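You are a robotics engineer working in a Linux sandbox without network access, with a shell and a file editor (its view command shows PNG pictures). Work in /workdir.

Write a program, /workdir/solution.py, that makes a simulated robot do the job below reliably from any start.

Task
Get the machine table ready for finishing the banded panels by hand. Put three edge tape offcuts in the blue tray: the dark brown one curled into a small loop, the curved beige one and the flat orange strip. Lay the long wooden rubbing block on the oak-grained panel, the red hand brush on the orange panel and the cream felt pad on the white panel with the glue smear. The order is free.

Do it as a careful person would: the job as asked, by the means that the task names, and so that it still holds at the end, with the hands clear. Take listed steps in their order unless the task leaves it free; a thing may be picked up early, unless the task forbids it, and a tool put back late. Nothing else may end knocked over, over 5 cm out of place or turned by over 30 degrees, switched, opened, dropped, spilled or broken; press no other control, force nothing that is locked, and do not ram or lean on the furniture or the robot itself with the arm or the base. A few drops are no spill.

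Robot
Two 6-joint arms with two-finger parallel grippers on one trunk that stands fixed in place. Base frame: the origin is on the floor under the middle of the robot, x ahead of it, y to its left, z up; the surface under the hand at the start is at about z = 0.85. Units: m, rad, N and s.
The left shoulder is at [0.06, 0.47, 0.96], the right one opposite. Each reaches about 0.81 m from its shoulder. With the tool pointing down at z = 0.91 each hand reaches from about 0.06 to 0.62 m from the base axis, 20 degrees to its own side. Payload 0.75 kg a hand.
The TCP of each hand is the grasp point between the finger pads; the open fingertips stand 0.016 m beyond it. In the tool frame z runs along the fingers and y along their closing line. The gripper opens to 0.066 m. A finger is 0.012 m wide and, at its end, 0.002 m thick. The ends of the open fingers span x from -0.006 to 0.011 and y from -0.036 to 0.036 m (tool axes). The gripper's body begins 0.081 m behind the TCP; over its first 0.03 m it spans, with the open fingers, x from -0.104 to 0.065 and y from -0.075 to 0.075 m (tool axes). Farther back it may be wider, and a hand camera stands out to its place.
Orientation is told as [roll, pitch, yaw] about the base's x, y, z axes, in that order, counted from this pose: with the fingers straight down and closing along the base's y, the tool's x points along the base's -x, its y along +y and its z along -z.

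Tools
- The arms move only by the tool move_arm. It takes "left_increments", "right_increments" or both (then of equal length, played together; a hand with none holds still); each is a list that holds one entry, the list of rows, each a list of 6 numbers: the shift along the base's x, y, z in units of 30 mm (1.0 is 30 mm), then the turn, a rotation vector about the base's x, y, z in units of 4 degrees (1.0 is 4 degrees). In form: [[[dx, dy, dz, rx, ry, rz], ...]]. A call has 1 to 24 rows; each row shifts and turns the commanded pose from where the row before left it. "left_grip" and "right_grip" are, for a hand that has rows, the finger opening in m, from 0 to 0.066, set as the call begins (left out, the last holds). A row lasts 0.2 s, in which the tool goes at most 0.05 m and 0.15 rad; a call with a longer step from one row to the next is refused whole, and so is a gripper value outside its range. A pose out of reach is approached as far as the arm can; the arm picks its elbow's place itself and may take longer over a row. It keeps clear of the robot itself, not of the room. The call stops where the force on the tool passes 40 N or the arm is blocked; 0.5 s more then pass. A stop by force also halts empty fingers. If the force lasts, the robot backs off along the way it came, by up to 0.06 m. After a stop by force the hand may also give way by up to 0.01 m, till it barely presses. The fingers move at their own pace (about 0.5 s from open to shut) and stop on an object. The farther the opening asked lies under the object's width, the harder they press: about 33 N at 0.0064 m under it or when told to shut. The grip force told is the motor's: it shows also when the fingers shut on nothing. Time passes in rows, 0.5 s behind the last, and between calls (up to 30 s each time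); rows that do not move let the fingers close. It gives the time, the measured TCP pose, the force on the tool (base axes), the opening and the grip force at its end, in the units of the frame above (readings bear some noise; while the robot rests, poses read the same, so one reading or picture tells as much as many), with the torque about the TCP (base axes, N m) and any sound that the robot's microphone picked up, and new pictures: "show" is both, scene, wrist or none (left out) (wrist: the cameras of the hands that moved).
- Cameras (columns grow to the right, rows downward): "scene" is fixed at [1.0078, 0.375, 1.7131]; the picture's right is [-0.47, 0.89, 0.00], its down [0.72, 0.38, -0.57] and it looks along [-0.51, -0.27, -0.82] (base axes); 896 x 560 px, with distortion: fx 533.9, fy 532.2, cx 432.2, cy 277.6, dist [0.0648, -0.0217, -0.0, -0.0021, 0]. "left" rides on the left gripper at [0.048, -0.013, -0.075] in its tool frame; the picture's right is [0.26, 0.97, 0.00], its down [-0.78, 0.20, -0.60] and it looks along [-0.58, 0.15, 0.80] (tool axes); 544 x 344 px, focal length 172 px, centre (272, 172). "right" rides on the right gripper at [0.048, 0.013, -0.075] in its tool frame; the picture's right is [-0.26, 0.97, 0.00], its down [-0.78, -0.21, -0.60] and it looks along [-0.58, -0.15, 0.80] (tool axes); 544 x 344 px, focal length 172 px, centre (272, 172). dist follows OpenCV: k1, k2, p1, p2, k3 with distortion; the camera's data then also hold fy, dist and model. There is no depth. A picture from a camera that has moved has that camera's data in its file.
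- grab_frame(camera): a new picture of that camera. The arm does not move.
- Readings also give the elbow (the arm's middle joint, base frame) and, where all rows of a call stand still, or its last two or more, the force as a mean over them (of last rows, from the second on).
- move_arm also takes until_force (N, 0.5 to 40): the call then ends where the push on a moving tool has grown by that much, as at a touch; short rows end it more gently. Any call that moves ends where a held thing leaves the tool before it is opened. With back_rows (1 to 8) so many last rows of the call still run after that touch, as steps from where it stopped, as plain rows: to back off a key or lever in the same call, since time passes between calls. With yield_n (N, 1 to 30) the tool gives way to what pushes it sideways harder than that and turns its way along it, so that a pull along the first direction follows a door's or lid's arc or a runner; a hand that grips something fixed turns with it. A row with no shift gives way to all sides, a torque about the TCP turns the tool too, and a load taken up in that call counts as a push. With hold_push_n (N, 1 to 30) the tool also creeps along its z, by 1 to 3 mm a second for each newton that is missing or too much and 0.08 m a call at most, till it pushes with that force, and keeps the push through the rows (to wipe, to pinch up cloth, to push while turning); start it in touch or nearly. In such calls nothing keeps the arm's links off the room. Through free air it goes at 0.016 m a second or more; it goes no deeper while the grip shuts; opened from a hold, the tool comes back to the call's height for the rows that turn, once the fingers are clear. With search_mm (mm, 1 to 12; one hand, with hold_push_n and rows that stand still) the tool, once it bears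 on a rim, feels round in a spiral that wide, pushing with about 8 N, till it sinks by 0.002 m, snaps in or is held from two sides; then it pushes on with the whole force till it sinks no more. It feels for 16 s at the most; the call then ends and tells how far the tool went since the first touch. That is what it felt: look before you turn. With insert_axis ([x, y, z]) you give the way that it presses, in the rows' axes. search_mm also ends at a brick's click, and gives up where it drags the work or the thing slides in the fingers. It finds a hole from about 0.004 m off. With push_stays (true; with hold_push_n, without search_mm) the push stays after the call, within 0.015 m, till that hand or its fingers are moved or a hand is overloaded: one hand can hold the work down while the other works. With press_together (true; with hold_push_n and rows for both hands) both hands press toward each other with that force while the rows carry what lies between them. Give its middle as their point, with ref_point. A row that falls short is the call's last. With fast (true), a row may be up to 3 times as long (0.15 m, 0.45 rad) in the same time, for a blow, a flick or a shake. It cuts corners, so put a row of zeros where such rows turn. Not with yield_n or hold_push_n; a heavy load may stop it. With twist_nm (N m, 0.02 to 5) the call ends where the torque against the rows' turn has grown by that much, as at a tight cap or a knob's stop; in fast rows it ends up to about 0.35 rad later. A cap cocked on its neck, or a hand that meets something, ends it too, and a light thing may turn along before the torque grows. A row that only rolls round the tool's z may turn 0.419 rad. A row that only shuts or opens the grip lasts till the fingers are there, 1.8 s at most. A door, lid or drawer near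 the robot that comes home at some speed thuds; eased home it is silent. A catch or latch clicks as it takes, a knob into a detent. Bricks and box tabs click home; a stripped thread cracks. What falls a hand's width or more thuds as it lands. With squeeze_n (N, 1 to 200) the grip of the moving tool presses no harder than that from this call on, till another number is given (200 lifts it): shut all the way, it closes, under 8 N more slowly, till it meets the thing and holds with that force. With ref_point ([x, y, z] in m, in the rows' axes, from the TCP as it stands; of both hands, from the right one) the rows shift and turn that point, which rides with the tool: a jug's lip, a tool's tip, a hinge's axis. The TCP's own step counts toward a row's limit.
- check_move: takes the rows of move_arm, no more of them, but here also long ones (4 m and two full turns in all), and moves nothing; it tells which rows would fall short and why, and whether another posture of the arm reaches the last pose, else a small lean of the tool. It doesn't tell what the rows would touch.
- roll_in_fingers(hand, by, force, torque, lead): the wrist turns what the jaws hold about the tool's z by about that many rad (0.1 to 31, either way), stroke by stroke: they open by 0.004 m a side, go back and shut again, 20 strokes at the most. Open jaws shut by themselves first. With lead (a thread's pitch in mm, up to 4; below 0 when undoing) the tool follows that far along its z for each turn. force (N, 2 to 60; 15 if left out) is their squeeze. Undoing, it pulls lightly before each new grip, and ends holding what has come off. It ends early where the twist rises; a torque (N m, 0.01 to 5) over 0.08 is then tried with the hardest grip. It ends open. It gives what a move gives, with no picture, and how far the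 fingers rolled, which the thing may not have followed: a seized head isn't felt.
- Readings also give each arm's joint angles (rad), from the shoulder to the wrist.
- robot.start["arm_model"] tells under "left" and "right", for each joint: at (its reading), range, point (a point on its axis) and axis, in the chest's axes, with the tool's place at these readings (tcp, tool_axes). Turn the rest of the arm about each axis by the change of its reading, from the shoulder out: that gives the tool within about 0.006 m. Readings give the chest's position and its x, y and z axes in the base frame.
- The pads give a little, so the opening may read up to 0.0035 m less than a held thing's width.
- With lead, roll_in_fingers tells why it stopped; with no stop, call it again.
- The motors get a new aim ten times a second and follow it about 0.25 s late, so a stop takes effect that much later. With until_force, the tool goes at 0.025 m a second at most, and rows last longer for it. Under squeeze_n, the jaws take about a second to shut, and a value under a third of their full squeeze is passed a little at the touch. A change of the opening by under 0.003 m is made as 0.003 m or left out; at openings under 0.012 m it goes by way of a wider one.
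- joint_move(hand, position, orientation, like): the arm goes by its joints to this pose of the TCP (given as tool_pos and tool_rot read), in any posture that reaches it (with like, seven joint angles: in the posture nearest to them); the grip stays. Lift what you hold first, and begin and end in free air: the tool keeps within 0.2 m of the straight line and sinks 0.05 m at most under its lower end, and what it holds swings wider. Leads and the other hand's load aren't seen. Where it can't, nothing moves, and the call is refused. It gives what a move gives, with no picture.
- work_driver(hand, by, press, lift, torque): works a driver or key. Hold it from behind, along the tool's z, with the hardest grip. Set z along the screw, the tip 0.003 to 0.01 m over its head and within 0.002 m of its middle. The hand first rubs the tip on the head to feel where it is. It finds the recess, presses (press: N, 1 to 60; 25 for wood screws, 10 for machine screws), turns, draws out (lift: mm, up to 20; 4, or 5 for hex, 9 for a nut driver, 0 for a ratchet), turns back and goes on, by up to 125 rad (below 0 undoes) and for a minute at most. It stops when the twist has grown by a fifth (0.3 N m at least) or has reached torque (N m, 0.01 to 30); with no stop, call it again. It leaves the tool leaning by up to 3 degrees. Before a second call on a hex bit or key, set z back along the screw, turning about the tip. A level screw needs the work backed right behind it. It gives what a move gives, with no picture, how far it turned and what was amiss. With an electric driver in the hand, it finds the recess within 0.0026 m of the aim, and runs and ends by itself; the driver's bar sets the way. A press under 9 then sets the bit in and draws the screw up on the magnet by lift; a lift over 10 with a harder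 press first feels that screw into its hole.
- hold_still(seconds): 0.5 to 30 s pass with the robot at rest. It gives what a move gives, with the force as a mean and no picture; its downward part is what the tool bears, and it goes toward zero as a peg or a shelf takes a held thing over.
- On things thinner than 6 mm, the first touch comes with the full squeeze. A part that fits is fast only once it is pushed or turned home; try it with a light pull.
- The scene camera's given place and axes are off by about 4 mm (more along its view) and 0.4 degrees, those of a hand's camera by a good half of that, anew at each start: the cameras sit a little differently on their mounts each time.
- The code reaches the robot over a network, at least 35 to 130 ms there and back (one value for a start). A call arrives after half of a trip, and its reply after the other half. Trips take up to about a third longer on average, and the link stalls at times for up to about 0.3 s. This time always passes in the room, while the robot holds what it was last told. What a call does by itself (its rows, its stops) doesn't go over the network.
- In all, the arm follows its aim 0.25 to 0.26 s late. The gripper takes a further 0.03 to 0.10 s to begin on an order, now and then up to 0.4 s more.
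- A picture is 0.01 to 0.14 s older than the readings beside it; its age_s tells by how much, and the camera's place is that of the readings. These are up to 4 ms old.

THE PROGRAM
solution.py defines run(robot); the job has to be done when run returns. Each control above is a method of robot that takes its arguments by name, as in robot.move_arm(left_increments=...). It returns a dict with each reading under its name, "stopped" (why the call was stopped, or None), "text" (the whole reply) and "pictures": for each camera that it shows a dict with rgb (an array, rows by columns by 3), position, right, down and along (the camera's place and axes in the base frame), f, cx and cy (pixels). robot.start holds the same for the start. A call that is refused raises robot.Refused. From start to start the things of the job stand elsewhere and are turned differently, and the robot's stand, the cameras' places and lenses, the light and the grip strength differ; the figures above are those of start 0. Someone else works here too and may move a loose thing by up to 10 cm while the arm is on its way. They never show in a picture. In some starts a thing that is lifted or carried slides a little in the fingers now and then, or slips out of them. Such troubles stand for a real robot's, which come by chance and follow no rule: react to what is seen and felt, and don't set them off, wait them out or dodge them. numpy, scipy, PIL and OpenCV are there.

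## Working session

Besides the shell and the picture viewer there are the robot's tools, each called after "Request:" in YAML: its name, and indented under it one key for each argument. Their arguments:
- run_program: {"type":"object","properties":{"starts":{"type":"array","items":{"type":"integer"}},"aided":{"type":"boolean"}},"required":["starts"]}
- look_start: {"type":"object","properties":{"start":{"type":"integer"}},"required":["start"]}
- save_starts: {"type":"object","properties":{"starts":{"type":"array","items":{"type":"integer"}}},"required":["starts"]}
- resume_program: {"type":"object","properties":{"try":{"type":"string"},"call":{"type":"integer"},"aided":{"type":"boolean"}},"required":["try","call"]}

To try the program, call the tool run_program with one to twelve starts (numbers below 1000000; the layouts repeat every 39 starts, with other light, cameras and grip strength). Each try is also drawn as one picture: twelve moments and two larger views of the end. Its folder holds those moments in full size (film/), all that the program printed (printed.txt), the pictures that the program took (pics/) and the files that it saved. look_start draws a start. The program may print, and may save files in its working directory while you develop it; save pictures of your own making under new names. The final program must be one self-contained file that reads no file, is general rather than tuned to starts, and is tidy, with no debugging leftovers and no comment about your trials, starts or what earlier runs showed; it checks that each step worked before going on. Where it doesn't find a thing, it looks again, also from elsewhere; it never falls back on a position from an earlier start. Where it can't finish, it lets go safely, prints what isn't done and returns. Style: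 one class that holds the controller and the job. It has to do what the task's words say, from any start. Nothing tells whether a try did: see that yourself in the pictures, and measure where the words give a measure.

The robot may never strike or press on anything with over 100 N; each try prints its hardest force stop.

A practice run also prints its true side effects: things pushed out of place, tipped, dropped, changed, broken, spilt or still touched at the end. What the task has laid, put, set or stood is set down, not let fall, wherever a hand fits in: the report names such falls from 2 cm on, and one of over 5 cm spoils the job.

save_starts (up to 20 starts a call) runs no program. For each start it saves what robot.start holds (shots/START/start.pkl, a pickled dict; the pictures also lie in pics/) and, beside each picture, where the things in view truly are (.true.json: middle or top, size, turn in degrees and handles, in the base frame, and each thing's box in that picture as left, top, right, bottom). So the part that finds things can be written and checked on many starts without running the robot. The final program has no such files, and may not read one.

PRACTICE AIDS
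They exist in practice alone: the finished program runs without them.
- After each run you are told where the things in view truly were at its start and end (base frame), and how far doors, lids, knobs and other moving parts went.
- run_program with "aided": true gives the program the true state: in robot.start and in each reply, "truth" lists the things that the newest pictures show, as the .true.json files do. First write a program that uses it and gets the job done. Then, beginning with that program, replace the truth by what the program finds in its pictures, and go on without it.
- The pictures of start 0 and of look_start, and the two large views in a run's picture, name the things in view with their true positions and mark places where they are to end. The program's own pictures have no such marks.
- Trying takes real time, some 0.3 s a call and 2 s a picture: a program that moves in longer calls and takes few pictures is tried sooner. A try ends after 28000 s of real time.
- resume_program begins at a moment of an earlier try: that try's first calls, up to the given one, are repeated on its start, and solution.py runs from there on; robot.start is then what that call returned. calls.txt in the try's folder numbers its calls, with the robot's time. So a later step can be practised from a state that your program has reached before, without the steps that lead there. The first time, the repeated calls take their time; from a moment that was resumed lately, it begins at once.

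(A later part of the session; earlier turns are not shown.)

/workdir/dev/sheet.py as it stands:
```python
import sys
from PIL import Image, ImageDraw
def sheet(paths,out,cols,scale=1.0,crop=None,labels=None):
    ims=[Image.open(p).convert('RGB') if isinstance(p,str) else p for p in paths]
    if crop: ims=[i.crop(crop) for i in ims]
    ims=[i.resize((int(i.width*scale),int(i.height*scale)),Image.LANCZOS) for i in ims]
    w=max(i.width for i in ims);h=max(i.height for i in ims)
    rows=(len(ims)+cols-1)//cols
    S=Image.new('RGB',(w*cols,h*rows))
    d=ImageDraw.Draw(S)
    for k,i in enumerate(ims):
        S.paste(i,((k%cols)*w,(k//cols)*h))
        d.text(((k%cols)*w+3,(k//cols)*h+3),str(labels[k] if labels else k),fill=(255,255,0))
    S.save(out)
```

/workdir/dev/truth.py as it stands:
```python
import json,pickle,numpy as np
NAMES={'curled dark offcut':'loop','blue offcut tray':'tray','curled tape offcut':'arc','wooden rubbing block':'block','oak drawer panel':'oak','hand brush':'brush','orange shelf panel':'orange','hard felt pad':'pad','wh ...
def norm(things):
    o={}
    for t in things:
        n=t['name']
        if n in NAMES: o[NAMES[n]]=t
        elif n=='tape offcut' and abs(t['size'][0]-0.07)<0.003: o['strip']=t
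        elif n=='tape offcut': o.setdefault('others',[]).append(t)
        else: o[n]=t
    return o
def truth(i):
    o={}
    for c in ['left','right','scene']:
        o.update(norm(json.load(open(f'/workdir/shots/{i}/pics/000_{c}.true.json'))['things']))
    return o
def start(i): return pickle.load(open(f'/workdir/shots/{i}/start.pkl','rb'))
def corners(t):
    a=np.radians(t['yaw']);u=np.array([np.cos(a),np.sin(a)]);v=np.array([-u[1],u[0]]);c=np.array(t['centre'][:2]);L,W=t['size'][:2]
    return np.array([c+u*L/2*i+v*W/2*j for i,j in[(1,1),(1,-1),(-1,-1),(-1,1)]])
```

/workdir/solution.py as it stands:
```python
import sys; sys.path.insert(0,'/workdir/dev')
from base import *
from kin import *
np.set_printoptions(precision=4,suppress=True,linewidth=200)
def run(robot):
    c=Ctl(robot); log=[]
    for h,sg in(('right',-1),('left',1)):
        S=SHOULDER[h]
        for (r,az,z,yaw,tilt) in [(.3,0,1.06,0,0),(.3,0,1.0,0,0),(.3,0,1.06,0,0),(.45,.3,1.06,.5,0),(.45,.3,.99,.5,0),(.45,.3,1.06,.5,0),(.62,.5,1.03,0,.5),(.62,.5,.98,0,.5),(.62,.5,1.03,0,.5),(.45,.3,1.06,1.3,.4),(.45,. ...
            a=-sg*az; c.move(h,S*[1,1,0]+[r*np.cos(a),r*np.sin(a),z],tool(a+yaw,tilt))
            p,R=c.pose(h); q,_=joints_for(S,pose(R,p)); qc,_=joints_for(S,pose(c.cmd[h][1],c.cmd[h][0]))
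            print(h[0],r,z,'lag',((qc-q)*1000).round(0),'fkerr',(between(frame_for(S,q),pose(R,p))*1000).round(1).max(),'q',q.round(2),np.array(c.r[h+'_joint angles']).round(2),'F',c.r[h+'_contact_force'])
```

View /workdir/view/a.png

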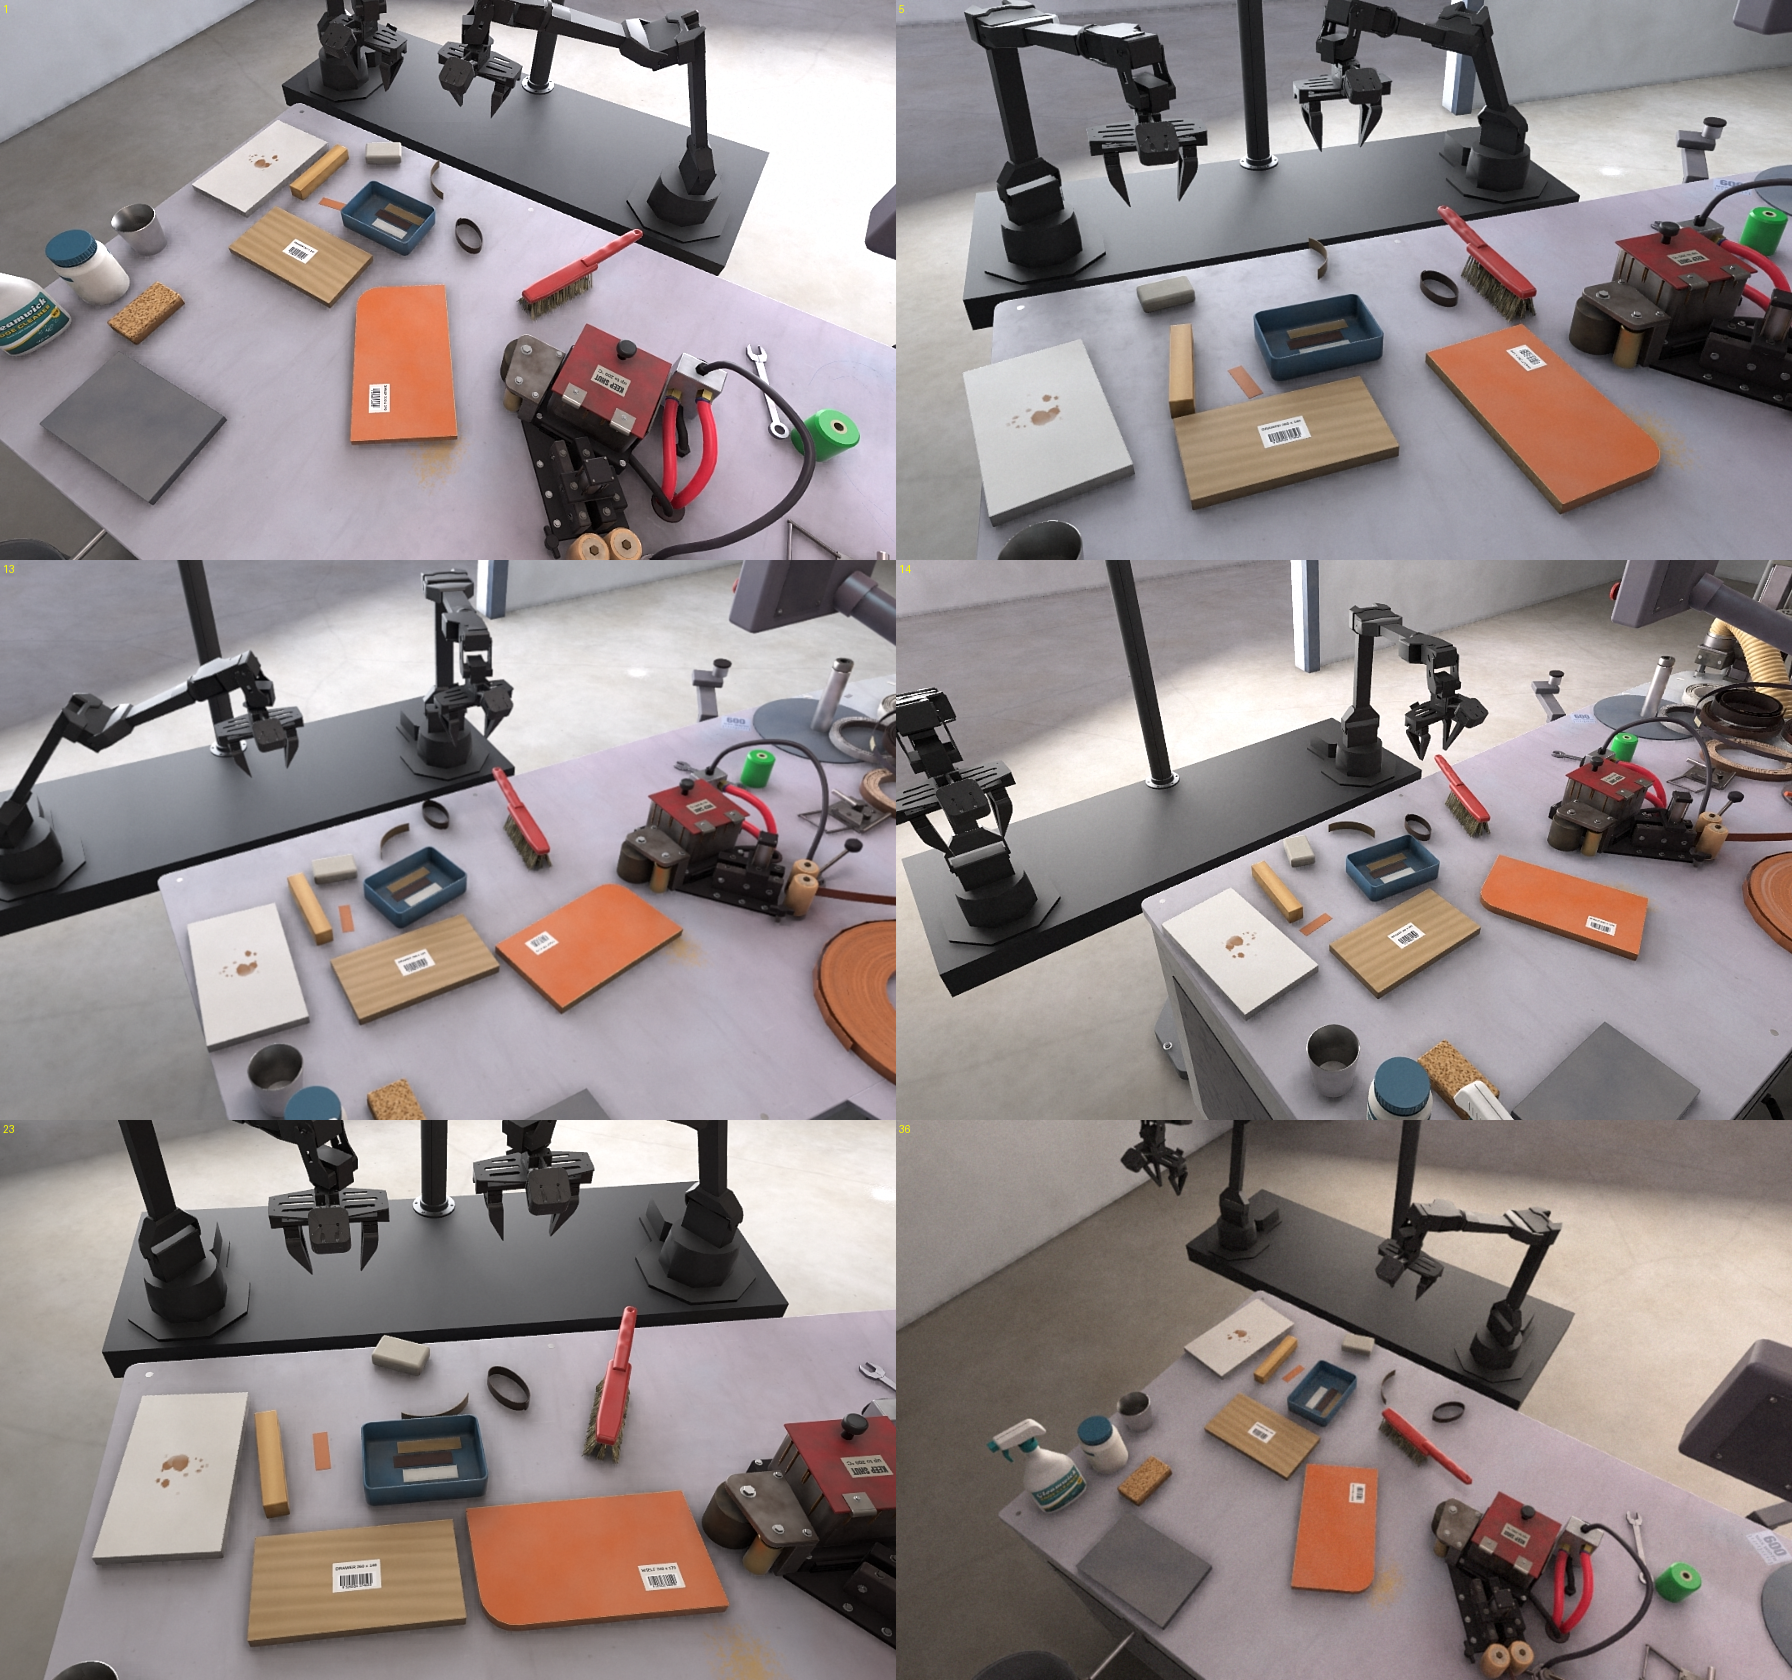

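```bash
cd /workdir; ls runs/010_start23 | head -40; cut -c1-260 runs/010_start23/printed.txt | head -40; cut -c1-220 runs/010_start23/calls.txt | head -70
```

```text
calls.txt
film
film.png
fit00.png
fit01.png
fit02.png
fit03.png
pics
printed.txt
shot000.pkl
shot001.pkl
shot002.pkl
shot003.pkl
shot004.pkl
shot005.pkl
shot006.pkl
shot007.pkl
shot008.pkl
shot009.pkl
shot010.pkl
shot011.pkl
shot012.pkl
shot013.pkl
shot014.pkl
shot015.pkl
shot016.pkl
shot017.pkl
shot018.pkl
shot019.pkl
shot020.pkl
solution.py
press 9.8 [0.442, -0.236, 0.854] -176.0 0 [0.85, 0.858] w 0.0122 0.6 p [0.4452, -0.2338, 0.8669] [0.014, -0.019, 0.049] F [5.6, 3.5, 16.3] | 
slide 11.3 [0.407, -0.238, 0.851] -177.0 0 [0.85, 0.851] w 0.0119 0.3 p [0.4011, -0.2368, 0.8667] [0.011, -0.021, 0.049] F [15.1, 7.0, 9.5] | 
turn 13.3 [0.407, -0.237, 0.85] -175.0 0 [0.85, 0.851] w 0.0116 0.0 p [0.3972, -0.2343, 0.8669] [0.012, -0.024, 0.536] F [5.7, 2.9, 11.6] | 
up 14.3 [0.406, -0.237, 0.85] -175.0 0 [0.85, 0.851] w 0.0119 0.0 p [0.3919, -0.2373, 0.9174] [0.012, 0.023, 0.55] F [-0.4, -0.5, -7.6] | 
down 22.0 [0.406, -0.237, 0.85] -175.0 0 [0.85, 0.851] w 0.0333 0.1 p [0.4098, -0.2372, 0.8657] [-0.004, -0.012, 0.061] F [0.2, 0.4, 15.1] | 
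shut 23.6 [0.407, -0.238, 0.851] -175.0 0 [0.85, 0.851] w 0.0218 4.2 p [0.4099, -0.2372, 0.8657] [-0.004, -0.012, 0.065] F [-2.1, -1.6, 10.4] | 
turn 25.6 [0.408, -0.238, 0.851] -147.0 0 [0.85, 0.851] w 0.0218 4.5 p [0.4105, -0.2359, 0.8655] [-0.003, -0.016, 0.561] F [9.5, 7.3, 12.8] | 
turn 27.6 [0.408, -0.238, 0.85] -175.0 0 [0.85, 0.851] w 0.0218 4.7 p [0.4109, -0.2368, 0.8658] [-0.002, -0.019, 0.072] F [7.5, 4.1, 12.5] | 
slide 29.2 [0.364, -0.236, 0.851] -175.0 0 [0.85, 0.851] w 0.0218 4.7 p [0.3619, -0.2359, 0.8657] [-0.005, -0.014, 0.066] F [9.9, 6.7, 11.1] | 
slide 32.4 [0.253, -0.234, 0.851] -175.0 0 [0.85, 0.851] w 0.0218 4.3 p [0.2381, -0.2342, 0.8658] [0.0, -0.017, 0.065] F [7.5, 8.5, 11.8] | 
open 34.2 [0.253, -0.234, 0.85] -175.0 0 [0.85, 0.851] w 0.0337 0.0 p [0.2383, -0.2352, 0.8658] [-0.003, -0.017, 0.064] F [-0.2, -1.3, -0.5] | 
up 35.2 [0.253, -0.234, 0.85] -175.0 0 [0.85, 0.851] w 0.0337 0.1 p [0.2317, -0.2409, 0.9024] [-0.032, 0.003, 0.066] F [1.6, -0.8, -9.0] | 
over end 37.6 [0.253, -0.234, 0.85] -175.0 0 [0.85, 0.851] w 0.0337 0.0 p [0.2284, -0.235, 0.8798] [-0.005, -0.01, 0.068] F [-0.2, -2.3, 3.4] | 
STOP stopped in row 1 (right hand): the force on the tool passed its limit at 47 N (the readings are from after the stop); the commanded pose is now the measured one
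below 40.2 [0.253, -0.234, 0.85] -175.0 0 [0.85, 0.851] w 0.034 0.1 p [0.2281, -0.2333, 0.8657] [0.005, -0.019, 0.068] F [-0.3, -1.0, 0.2] | 
shut 42.1 [0.253, -0.232, 0.851] -175.0 0 [0.85, 0.851] w 0.0218 10.0 p [0.2283, -0.2332, 0.8657] [0.007, -0.019, 0.068] F [1.2, 1.5, 1.8] | 
lift 43.9 [0.249, -0.234, 0.893] -175.0 25 [0.882, 0.905] w 0.0218 10.3 p [0.227, -0.235, 0.9186] [-0.009, -0.009, 0.066] F [-0.9, 0.1, -9.6] | 
carry 47.6 [0.348, -0.231, 0.932] -175.0 24 [0.921, 0.944] w 0.0218 10.7 p [0.3261, -0.2326, 0.9575] [0.012, -0.023, 0.068] F [-10.0, -6.6, -4.0] | 
1 2.0 s move_arm
2 2.8 s move_arm
3 4.0 s move_arm
4 4.8 s move_arm
5 5.6 s move_arm
6 6.4 s move_arm
7 7.4 s move_arm
8 8.2 s move_arm
9 9.8 s move_arm
10 11.3 s move_arm
11 13.3 s move_arm
12 14.3 s move_arm
13 15.7 s move_arm
14 16.5 s move_arm
15 17.8 s move_arm
16 18.6 s move_arm
17 19.4 s move_arm
18 20.4 s move_arm
19 22.0 s move_arm
20 23.6 s move_arm
21 25.6 s move_arm
22 27.6 s move_arm
23 29.2 s move_arm
24 32.4 s move_arm
25 34.2 s move_arm
26 35.2 s move_arm
27 36.0 s move_arm
28 36.8 s move_arm
29 37.6 s move_arm
30 38.4 s move_arm
31 39.4 s move_arm
32 40.2 s move_arm
33 42.1 s move_arm
34 43.9 s move_arm
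35 47.6 s move_arm
```

```bash
cd /workdir; cat dev/colstat.py; cat dev/t10.py; ls runs/003_start0 runs/004_start4 | head -60
```

```text
import sys; sys.path.insert(0,'/workdir/dev')
from truth import *
import cv2
def proj(pic,P):
    R=np.array([pic['right'],pic['down'],pic['along']]); q=(P-pic['position'])@R.T
    x=q[:,0]/q[:,2];y=q[:,1]/q[:,2]
    d=pic.get('dist',np.zeros(5)); r2=x*x+y*y; k=1+d[0]*r2+d[1]*r2*r2+d[4]*r2**3
    xd=x*k+2*d[2]*x*y+d[3]*(r2+2*x*x); yd=y*k+d[2]*(r2+2*y*y)+2*d[3]*x*y
    return np.c_[xd*pic['f']+pic['cx'],yd*pic.get('fy',pic['f'])+pic['cy']]
if __name__=='__main__':
  np.set_printoptions(precision=2,suppress=True,linewidth=200)
  A={}
  for i in range(39):
    s=start(i);T=truth(i);pic=s['pictures']['scene'];im=cv2.GaussianBlur(pic['rgb'].astype(np.float32),(0,0),0.7)
    g=np.array([(x,y,0.85) for x in np.arange(.26,.8,.01) for y in np.arange(-.3,.5,.01)])
    def samp(P):
        uv=np.round(proj(pic,P)).astype(int); ok=(uv[:,0]>=0)&(uv[:,0]<896)&(uv[:,1]>=0)&(uv[:,1]<560); uv=uv[ok]; return im[uv[:,1],uv[:,0]]
    c=samp(g); l=np.log(c+4); ok=(abs(l[:,0]-l[:,2])<0.25)&(c.mean(1)>70); tab=np.median(c[ok],0)
    out=[]
    for n,fr in dict(pad=.4,white=.8,oak=.8,block=.3,orange=.8,strip=.3,tray=.9,brush=.2).items():
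        t=T[n];a=np.radians(t['yaw']);u=np.array([np.cos(a),np.sin(a),0]);v=np.array([-u[1],u[0],0]);cc=np.array(t['centre']);cc[2]=t['foot_top_z'][1]-(0.005 if n=='brush' else 0.02 if n=='tray' else 0)
        P=np.array([cc+u*t['size'][0]/2*p*.7+v*t['size'][1]/2*q*fr for p in np.linspace(-1,1,15) for q in np.linspace(-1,1,7)])
        m=np.median(samp(P),0); l=np.log((m+4)/(tab+4)); A.setdefault(n,[]).append([l[0]-l[1],l[1]-l[2],l.mean()])
    print(i,tab.round(), 'pad',np.array(A['pad'][-1]),'white',np.array(A['white'][-1]), pic.get('model'),pic.get('dist'))
  for n,a in A.items(): print(n,np.min(a,0),np.median(a,0),np.max(a,0))
from find import *
from truth import *
from sheet import sheet
from PIL import Image
import sys
ims=[]
for i in map(int,sys.argv[1:]):
    s=start(i); v=make_view(s['pictures']['scene']); c=v.colours
    ims+=[Image.fromarray(np.clip(v.rgb,0,255).astype(np.uint8)),Image.fromarray((np.dstack([c['white'],c['cream'],c['blue']])*255).astype(np.uint8)),Image.fromarray((np.dstack([c['orange'],c['beige'],c['brown']])*255).astype(np.uint8))]
sheet(ims,'../view/a.png',3,0.72)
runs/003_start0:
calls.txt
film
film.png
pics
printed.txt
solution.py
test.txt

runs/004_start4:
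calls.txt
film
film.png
pics
printed.txt
shot000.pkl
shot001.pkl
shot002.pkl
shot003.pkl
shot004.pkl
shot005.pkl
shot006.pkl
shot007.pkl
shot008.pkl
shot009.pkl
shot010.pkl
shot011.pkl
shot012.pkl
shot013.pkl
shot014.pkl
shot015.pkl
shot016.pkl
shot017.pkl
shot018.pkl
shot019.pkl
shot020.pkl
solution.py
```

```bash
cd /workdir; cat runs/010_start23/solution.py; cat runs/004_start4/solution.py | head -70; cut -c1-200 runs/004_start4/printed.txt | head -40
```

```text
import sys; sys.path.insert(0,'/workdir/dev')
from exp import *
import io,contextlib
def run(robot):
    c=Exp(robot); h='right'
    def see(**k):
        with contextlib.redirect_stdout(io.StringIO()): return c.see(h,**k)
    def goto(p,R,n=3,**kw):
        for k in range(n):
            c.toward(h,p,R,**kw); e=between(c.true(h),pose(R,p))
            if np.linalg.norm(e[:3])<.0015 and np.linalg.norm(e[3:])<.01: break
    def st(tag):
        if c.r.get('pictures'): c.T.update(norm(c.r['truth']))
        t=c.T['strip']; print(tag,c.r['clock'],t['centre'],t['yaw'],t['tilt'],t['foot_top_z'],'w',c.r[h+'_width'],c.r[h+'_finger_force'],'p',c.r[h+'_tool_pos'],c.r[h+'_tool_rot'],'F',c.r[h+'_contact_force'],'|',c.r['text'].split('clock')[0][:300].replace('\n',' '))
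    tip=np.array([.0033,0,.016])
    def over(grip):
        for k in range(2):
            t=c.T['strip']; p=np.array(t['centre']); yaw=(t['yaw']*DEG-.3+np.pi/2)%np.pi-np.pi/2+.3; R=tool(yaw)
            P=lambda z,p=p: np.array([p[0],p[1],TABLE+z])-R@tip
            goto(P(.07 if k==0 else .012),R,1+2*k,grip=grip); c.move(h,show='wrist'); see()
        goto(P(.003),R,2); return P,R
    P,R=over(.012)
    c.move(h,still=4,hold_push_n=5,show='wrist'); st('press')
    c.move(h,c.cmd[h][0]+[-.05,0,0],step=.01,hold_push_n=5,show='wrist'); st('slide')
    c.move(h,R=turn(UP*.5)@c.cmd[h][1],turn=.08,hold_push_n=5,show='wrist'); st('turn')
    c.move(h,c.cmd[h][0]+[0,0,.07],show='wrist'); st('up')
    P,R=over(.034)
    c.move(h,still=4,hold_push_n=5,show='wrist'); st('down')
    c.move(h,grip=.0205,still=3,hold_push_n=5,show='wrist'); st('shut')
    c.move(h,R=turn(UP*.5)@c.cmd[h][1],turn=.08,hold_push_n=5,show='wrist'); st('turn')
    c.move(h,R=turn(-UP*.5)@c.cmd[h][1],turn=.08,hold_push_n=5,show='wrist'); st('turn')
    c.move(h,c.cmd[h][0]+[-.05,0,0],step=.01,hold_push_n=5,show='wrist'); st('slide')
    c.move(h,c.cmd[h][0]+[.24-c.T['strip']['centre'][0],0,0],step=.01,hold_push_n=5,show='both'); st('slide')
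    c.move(h,grip=.034,still=2,show='wrist'); st('open')
    c.move(h,c.cmd[h][0]+[0,0,.05],show='wrist'); st('up')
    t=c.T['strip']; p=np.array(t['centre']); yaw=(t['yaw']*DEG+np.pi/2)%np.pi-np.pi/2; R=tool(yaw); p=p-.027*np.array([np.cos(yaw),np.sin(yaw),0])
    P=lambda z,p=p: np.array([p[0],p[1],TABLE+z])-R@tip
    goto(P(.015),R); c.move(h,show='wrist'); st('over end'); goto(P(-.008),R,2); c.move(h,show='both'); st('below')
    c.move(h,grip=.0195,still=3,show='wrist'); st('shut')
    c.move(h,c.cmd[h][0]+[0,0,.06],step=.01,show='wrist'); st('lift')
    c.move(h,c.cmd[h][0]+[.1,0,.03],step=.02,still=10,show='both'); st('carry')
import sys; sys.path.insert(0,'/workdir/dev')
import numpy as np
from base import *
from truth import norm
def run(robot):
    c=Ctl(robot); T=norm(robot.start['truth']); D=np.radians
    print(robot.start['truth'])
    for h,n,z,yaws in (('right','pad',0.96,(0,80)),('right','block',0.96,(0,70)),('right','strip',0.94,(-40,50,120)),('right','white',0.96,(0,)),('right','tray',0.98,(0,60)),('right',None,0,0),
        ('left','arc',0.93,(0,-60,-120)),('left','loop',0.93,(0,-60,-120)),('left','brush',1.0,(0,-60,-120,60)),('left','tray',0.98,(-30,))):
        if n is None:
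            c.move(h,[0.25,-0.45,1.1],tool(0)); continue
        for y in yaws:
            p=np.array(T[n]['centre']); p[2]=z
            if n=='brush' and y==60: p[2]=1.05
            c.move(h,p+[0,0,0.04],tool(D(y),0 if n!='tray' else 0.1))
            c.move(h,p,show='both' if y==yaws[0] else 'wrist'); c.pr(n,h)
        c.move(h,[p[0],p[1],1.03])
[{'name': 'curled dark offcut', 'centre': [0.309, 0.182, 0.859], 'size': [0.098, 0.054, 0.018], 'yaw': 153.0, 'tilt': 0, 'foot_top_z': [0.85, 0.868]}, {'name': 'blue offcut tray', 'centre': [0.466, 0.
pad 2.2 cmd [ 0.261 -0.17   0.96 ] [0.26, -0.1724, 0.967] [0.007, -0.007, 0.002] [1.8, 4.9, 6.3] 0.0659 0.0 None
pad 5.8 cmd [ 0.261 -0.17   0.96 ] [0.2614, -0.1715, 0.9703] [0.016, -0.007, 1.395] [1.9, 2.2, 7.1] 0.0659 0.1 None
block 10.6 cmd [ 0.426 -0.21   0.96 ] [0.4252, -0.2107, 0.9684] [0.012, -0.007, 0.003] [2.8, 3.1, 6.6] 0.0659 0.0 None
block 13.9 cmd [ 0.426 -0.21   0.96 ] [0.4242, -0.2117, 0.9676] [0.021, -0.004, 1.218] [3.2, 2.1, 6.0] 0.0659 0.1 None
strip 19.5 cmd [ 0.517 -0.143  0.94 ] [0.5166, -0.1452, 0.9204] [-0.028, 0.005, -0.695] [30.7, 20.9, 3.2] 0.0659 0.2 None
strip 23.7 cmd [ 0.517 -0.143  0.94 ] [0.5153, -0.1439, 0.9185] [0.031, 0.042, 0.869] [30.6, 22.1, 3.8] 0.0659 0.1 None
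strip 27.2 cmd [ 0.517 -0.143  0.94 ] [0.5152, -0.1453, 0.9183] [0.065, -0.007, 2.023] [29.0, 21.0, 2.7] 0.0659 0.1 None
white 33.3 cmd [ 0.476 -0.34   0.96 ] [0.4735, -0.3411, 0.9129] [0.014, -0.002, -0.066] [3.3, 1.4, 6.5] 0.0659 0.1 None
tray 38.2 cmd [0.466 0.01  0.98 ] [0.4631, -0.0549, 0.9069] [-0.017, -0.059, -0.065] [25.5, 27.1, 2.3] 0.0659 0.0 None
tray 41.4 cmd [0.466 0.01  0.98 ] [0.4622, -0.0533, 0.9125] [0.034, -0.051, 0.977] [24.7, 24.9, 6.1] 0.0659 0.1 None
arc 48.6 cmd [0.329 0.038 0.93 ] [0.3267, 0.0399, 0.9371] [-0.014, -0.009, 0.0] [1.9, -3.8, 6.0] 0.0659 0.0 None
arc 51.9 cmd [0.329 0.038 0.93 ] [0.3288, 0.0397, 0.9376] [-0.016, -0.002, -1.049] [2.2, -5.2, 6.4] 0.0659 0.0 None
arc 55.0 cmd [0.329 0.038 0.93 ] [0.3293, 0.0392, 0.9373] [-0.024, -0.007, -2.093] [1.6, -4.2, 5.1] 0.0659 0.0 None
loop 60.8 cmd [0.309 0.182 0.93 ] [0.308, 0.1838, 0.9386] [-0.014, -0.007, -0.009] [2.3, -2.5, 6.5] 0.0659 0.0 None
loop 64.0 cmd [0.309 0.182 0.93 ] [0.3092, 0.1834, 0.9399] [-0.016, -0.007, -1.047] [1.7, -3.7, 7.0] 0.0659 0.1 None
loop 67.2 cmd [0.309 0.182 0.93 ] [0.3095, 0.1836, 0.9392] [-0.024, -0.007, -2.089] [2.4, -1.8, 6.5] 0.0659 0.1 None
brush 73.0 cmd [0.371 0.321 1.   ] [0.3717, 0.3225, 1.0063] [-0.014, 0.004, -0.005] [5.7, -2.8, 5.5] 0.0659 0.1 None
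brush 76.2 cmd [0.371 0.321 1.   ] [0.3708, 0.3227, 1.0094] [-0.017, -0.003, -1.042] [1.1, -1.3, 6.1] 0.0659 0.0 None
brush 79.4 cmd [0.371 0.321 1.   ] [0.3696, 0.3231, 1.0101] [-0.026, -0.009, -2.089] [1.8, 0.2, 7.2] 0.0659 0.0 None
brush 85.5 cmd [0.371 0.321 1.05 ] [0.3732, 0.3217, 1.0481] [0.014, -0.004, 1.046] [13.7, -7.3, 6.0] 0.0659 0.2 None
tray 90.4 cmd [0.466 0.01  0.98 ] [0.4493, 0.064, 0.9599] [-0.004, -0.052, -0.258] [26.9, -27.2, 5.8] 0.0659 0.0 None
```

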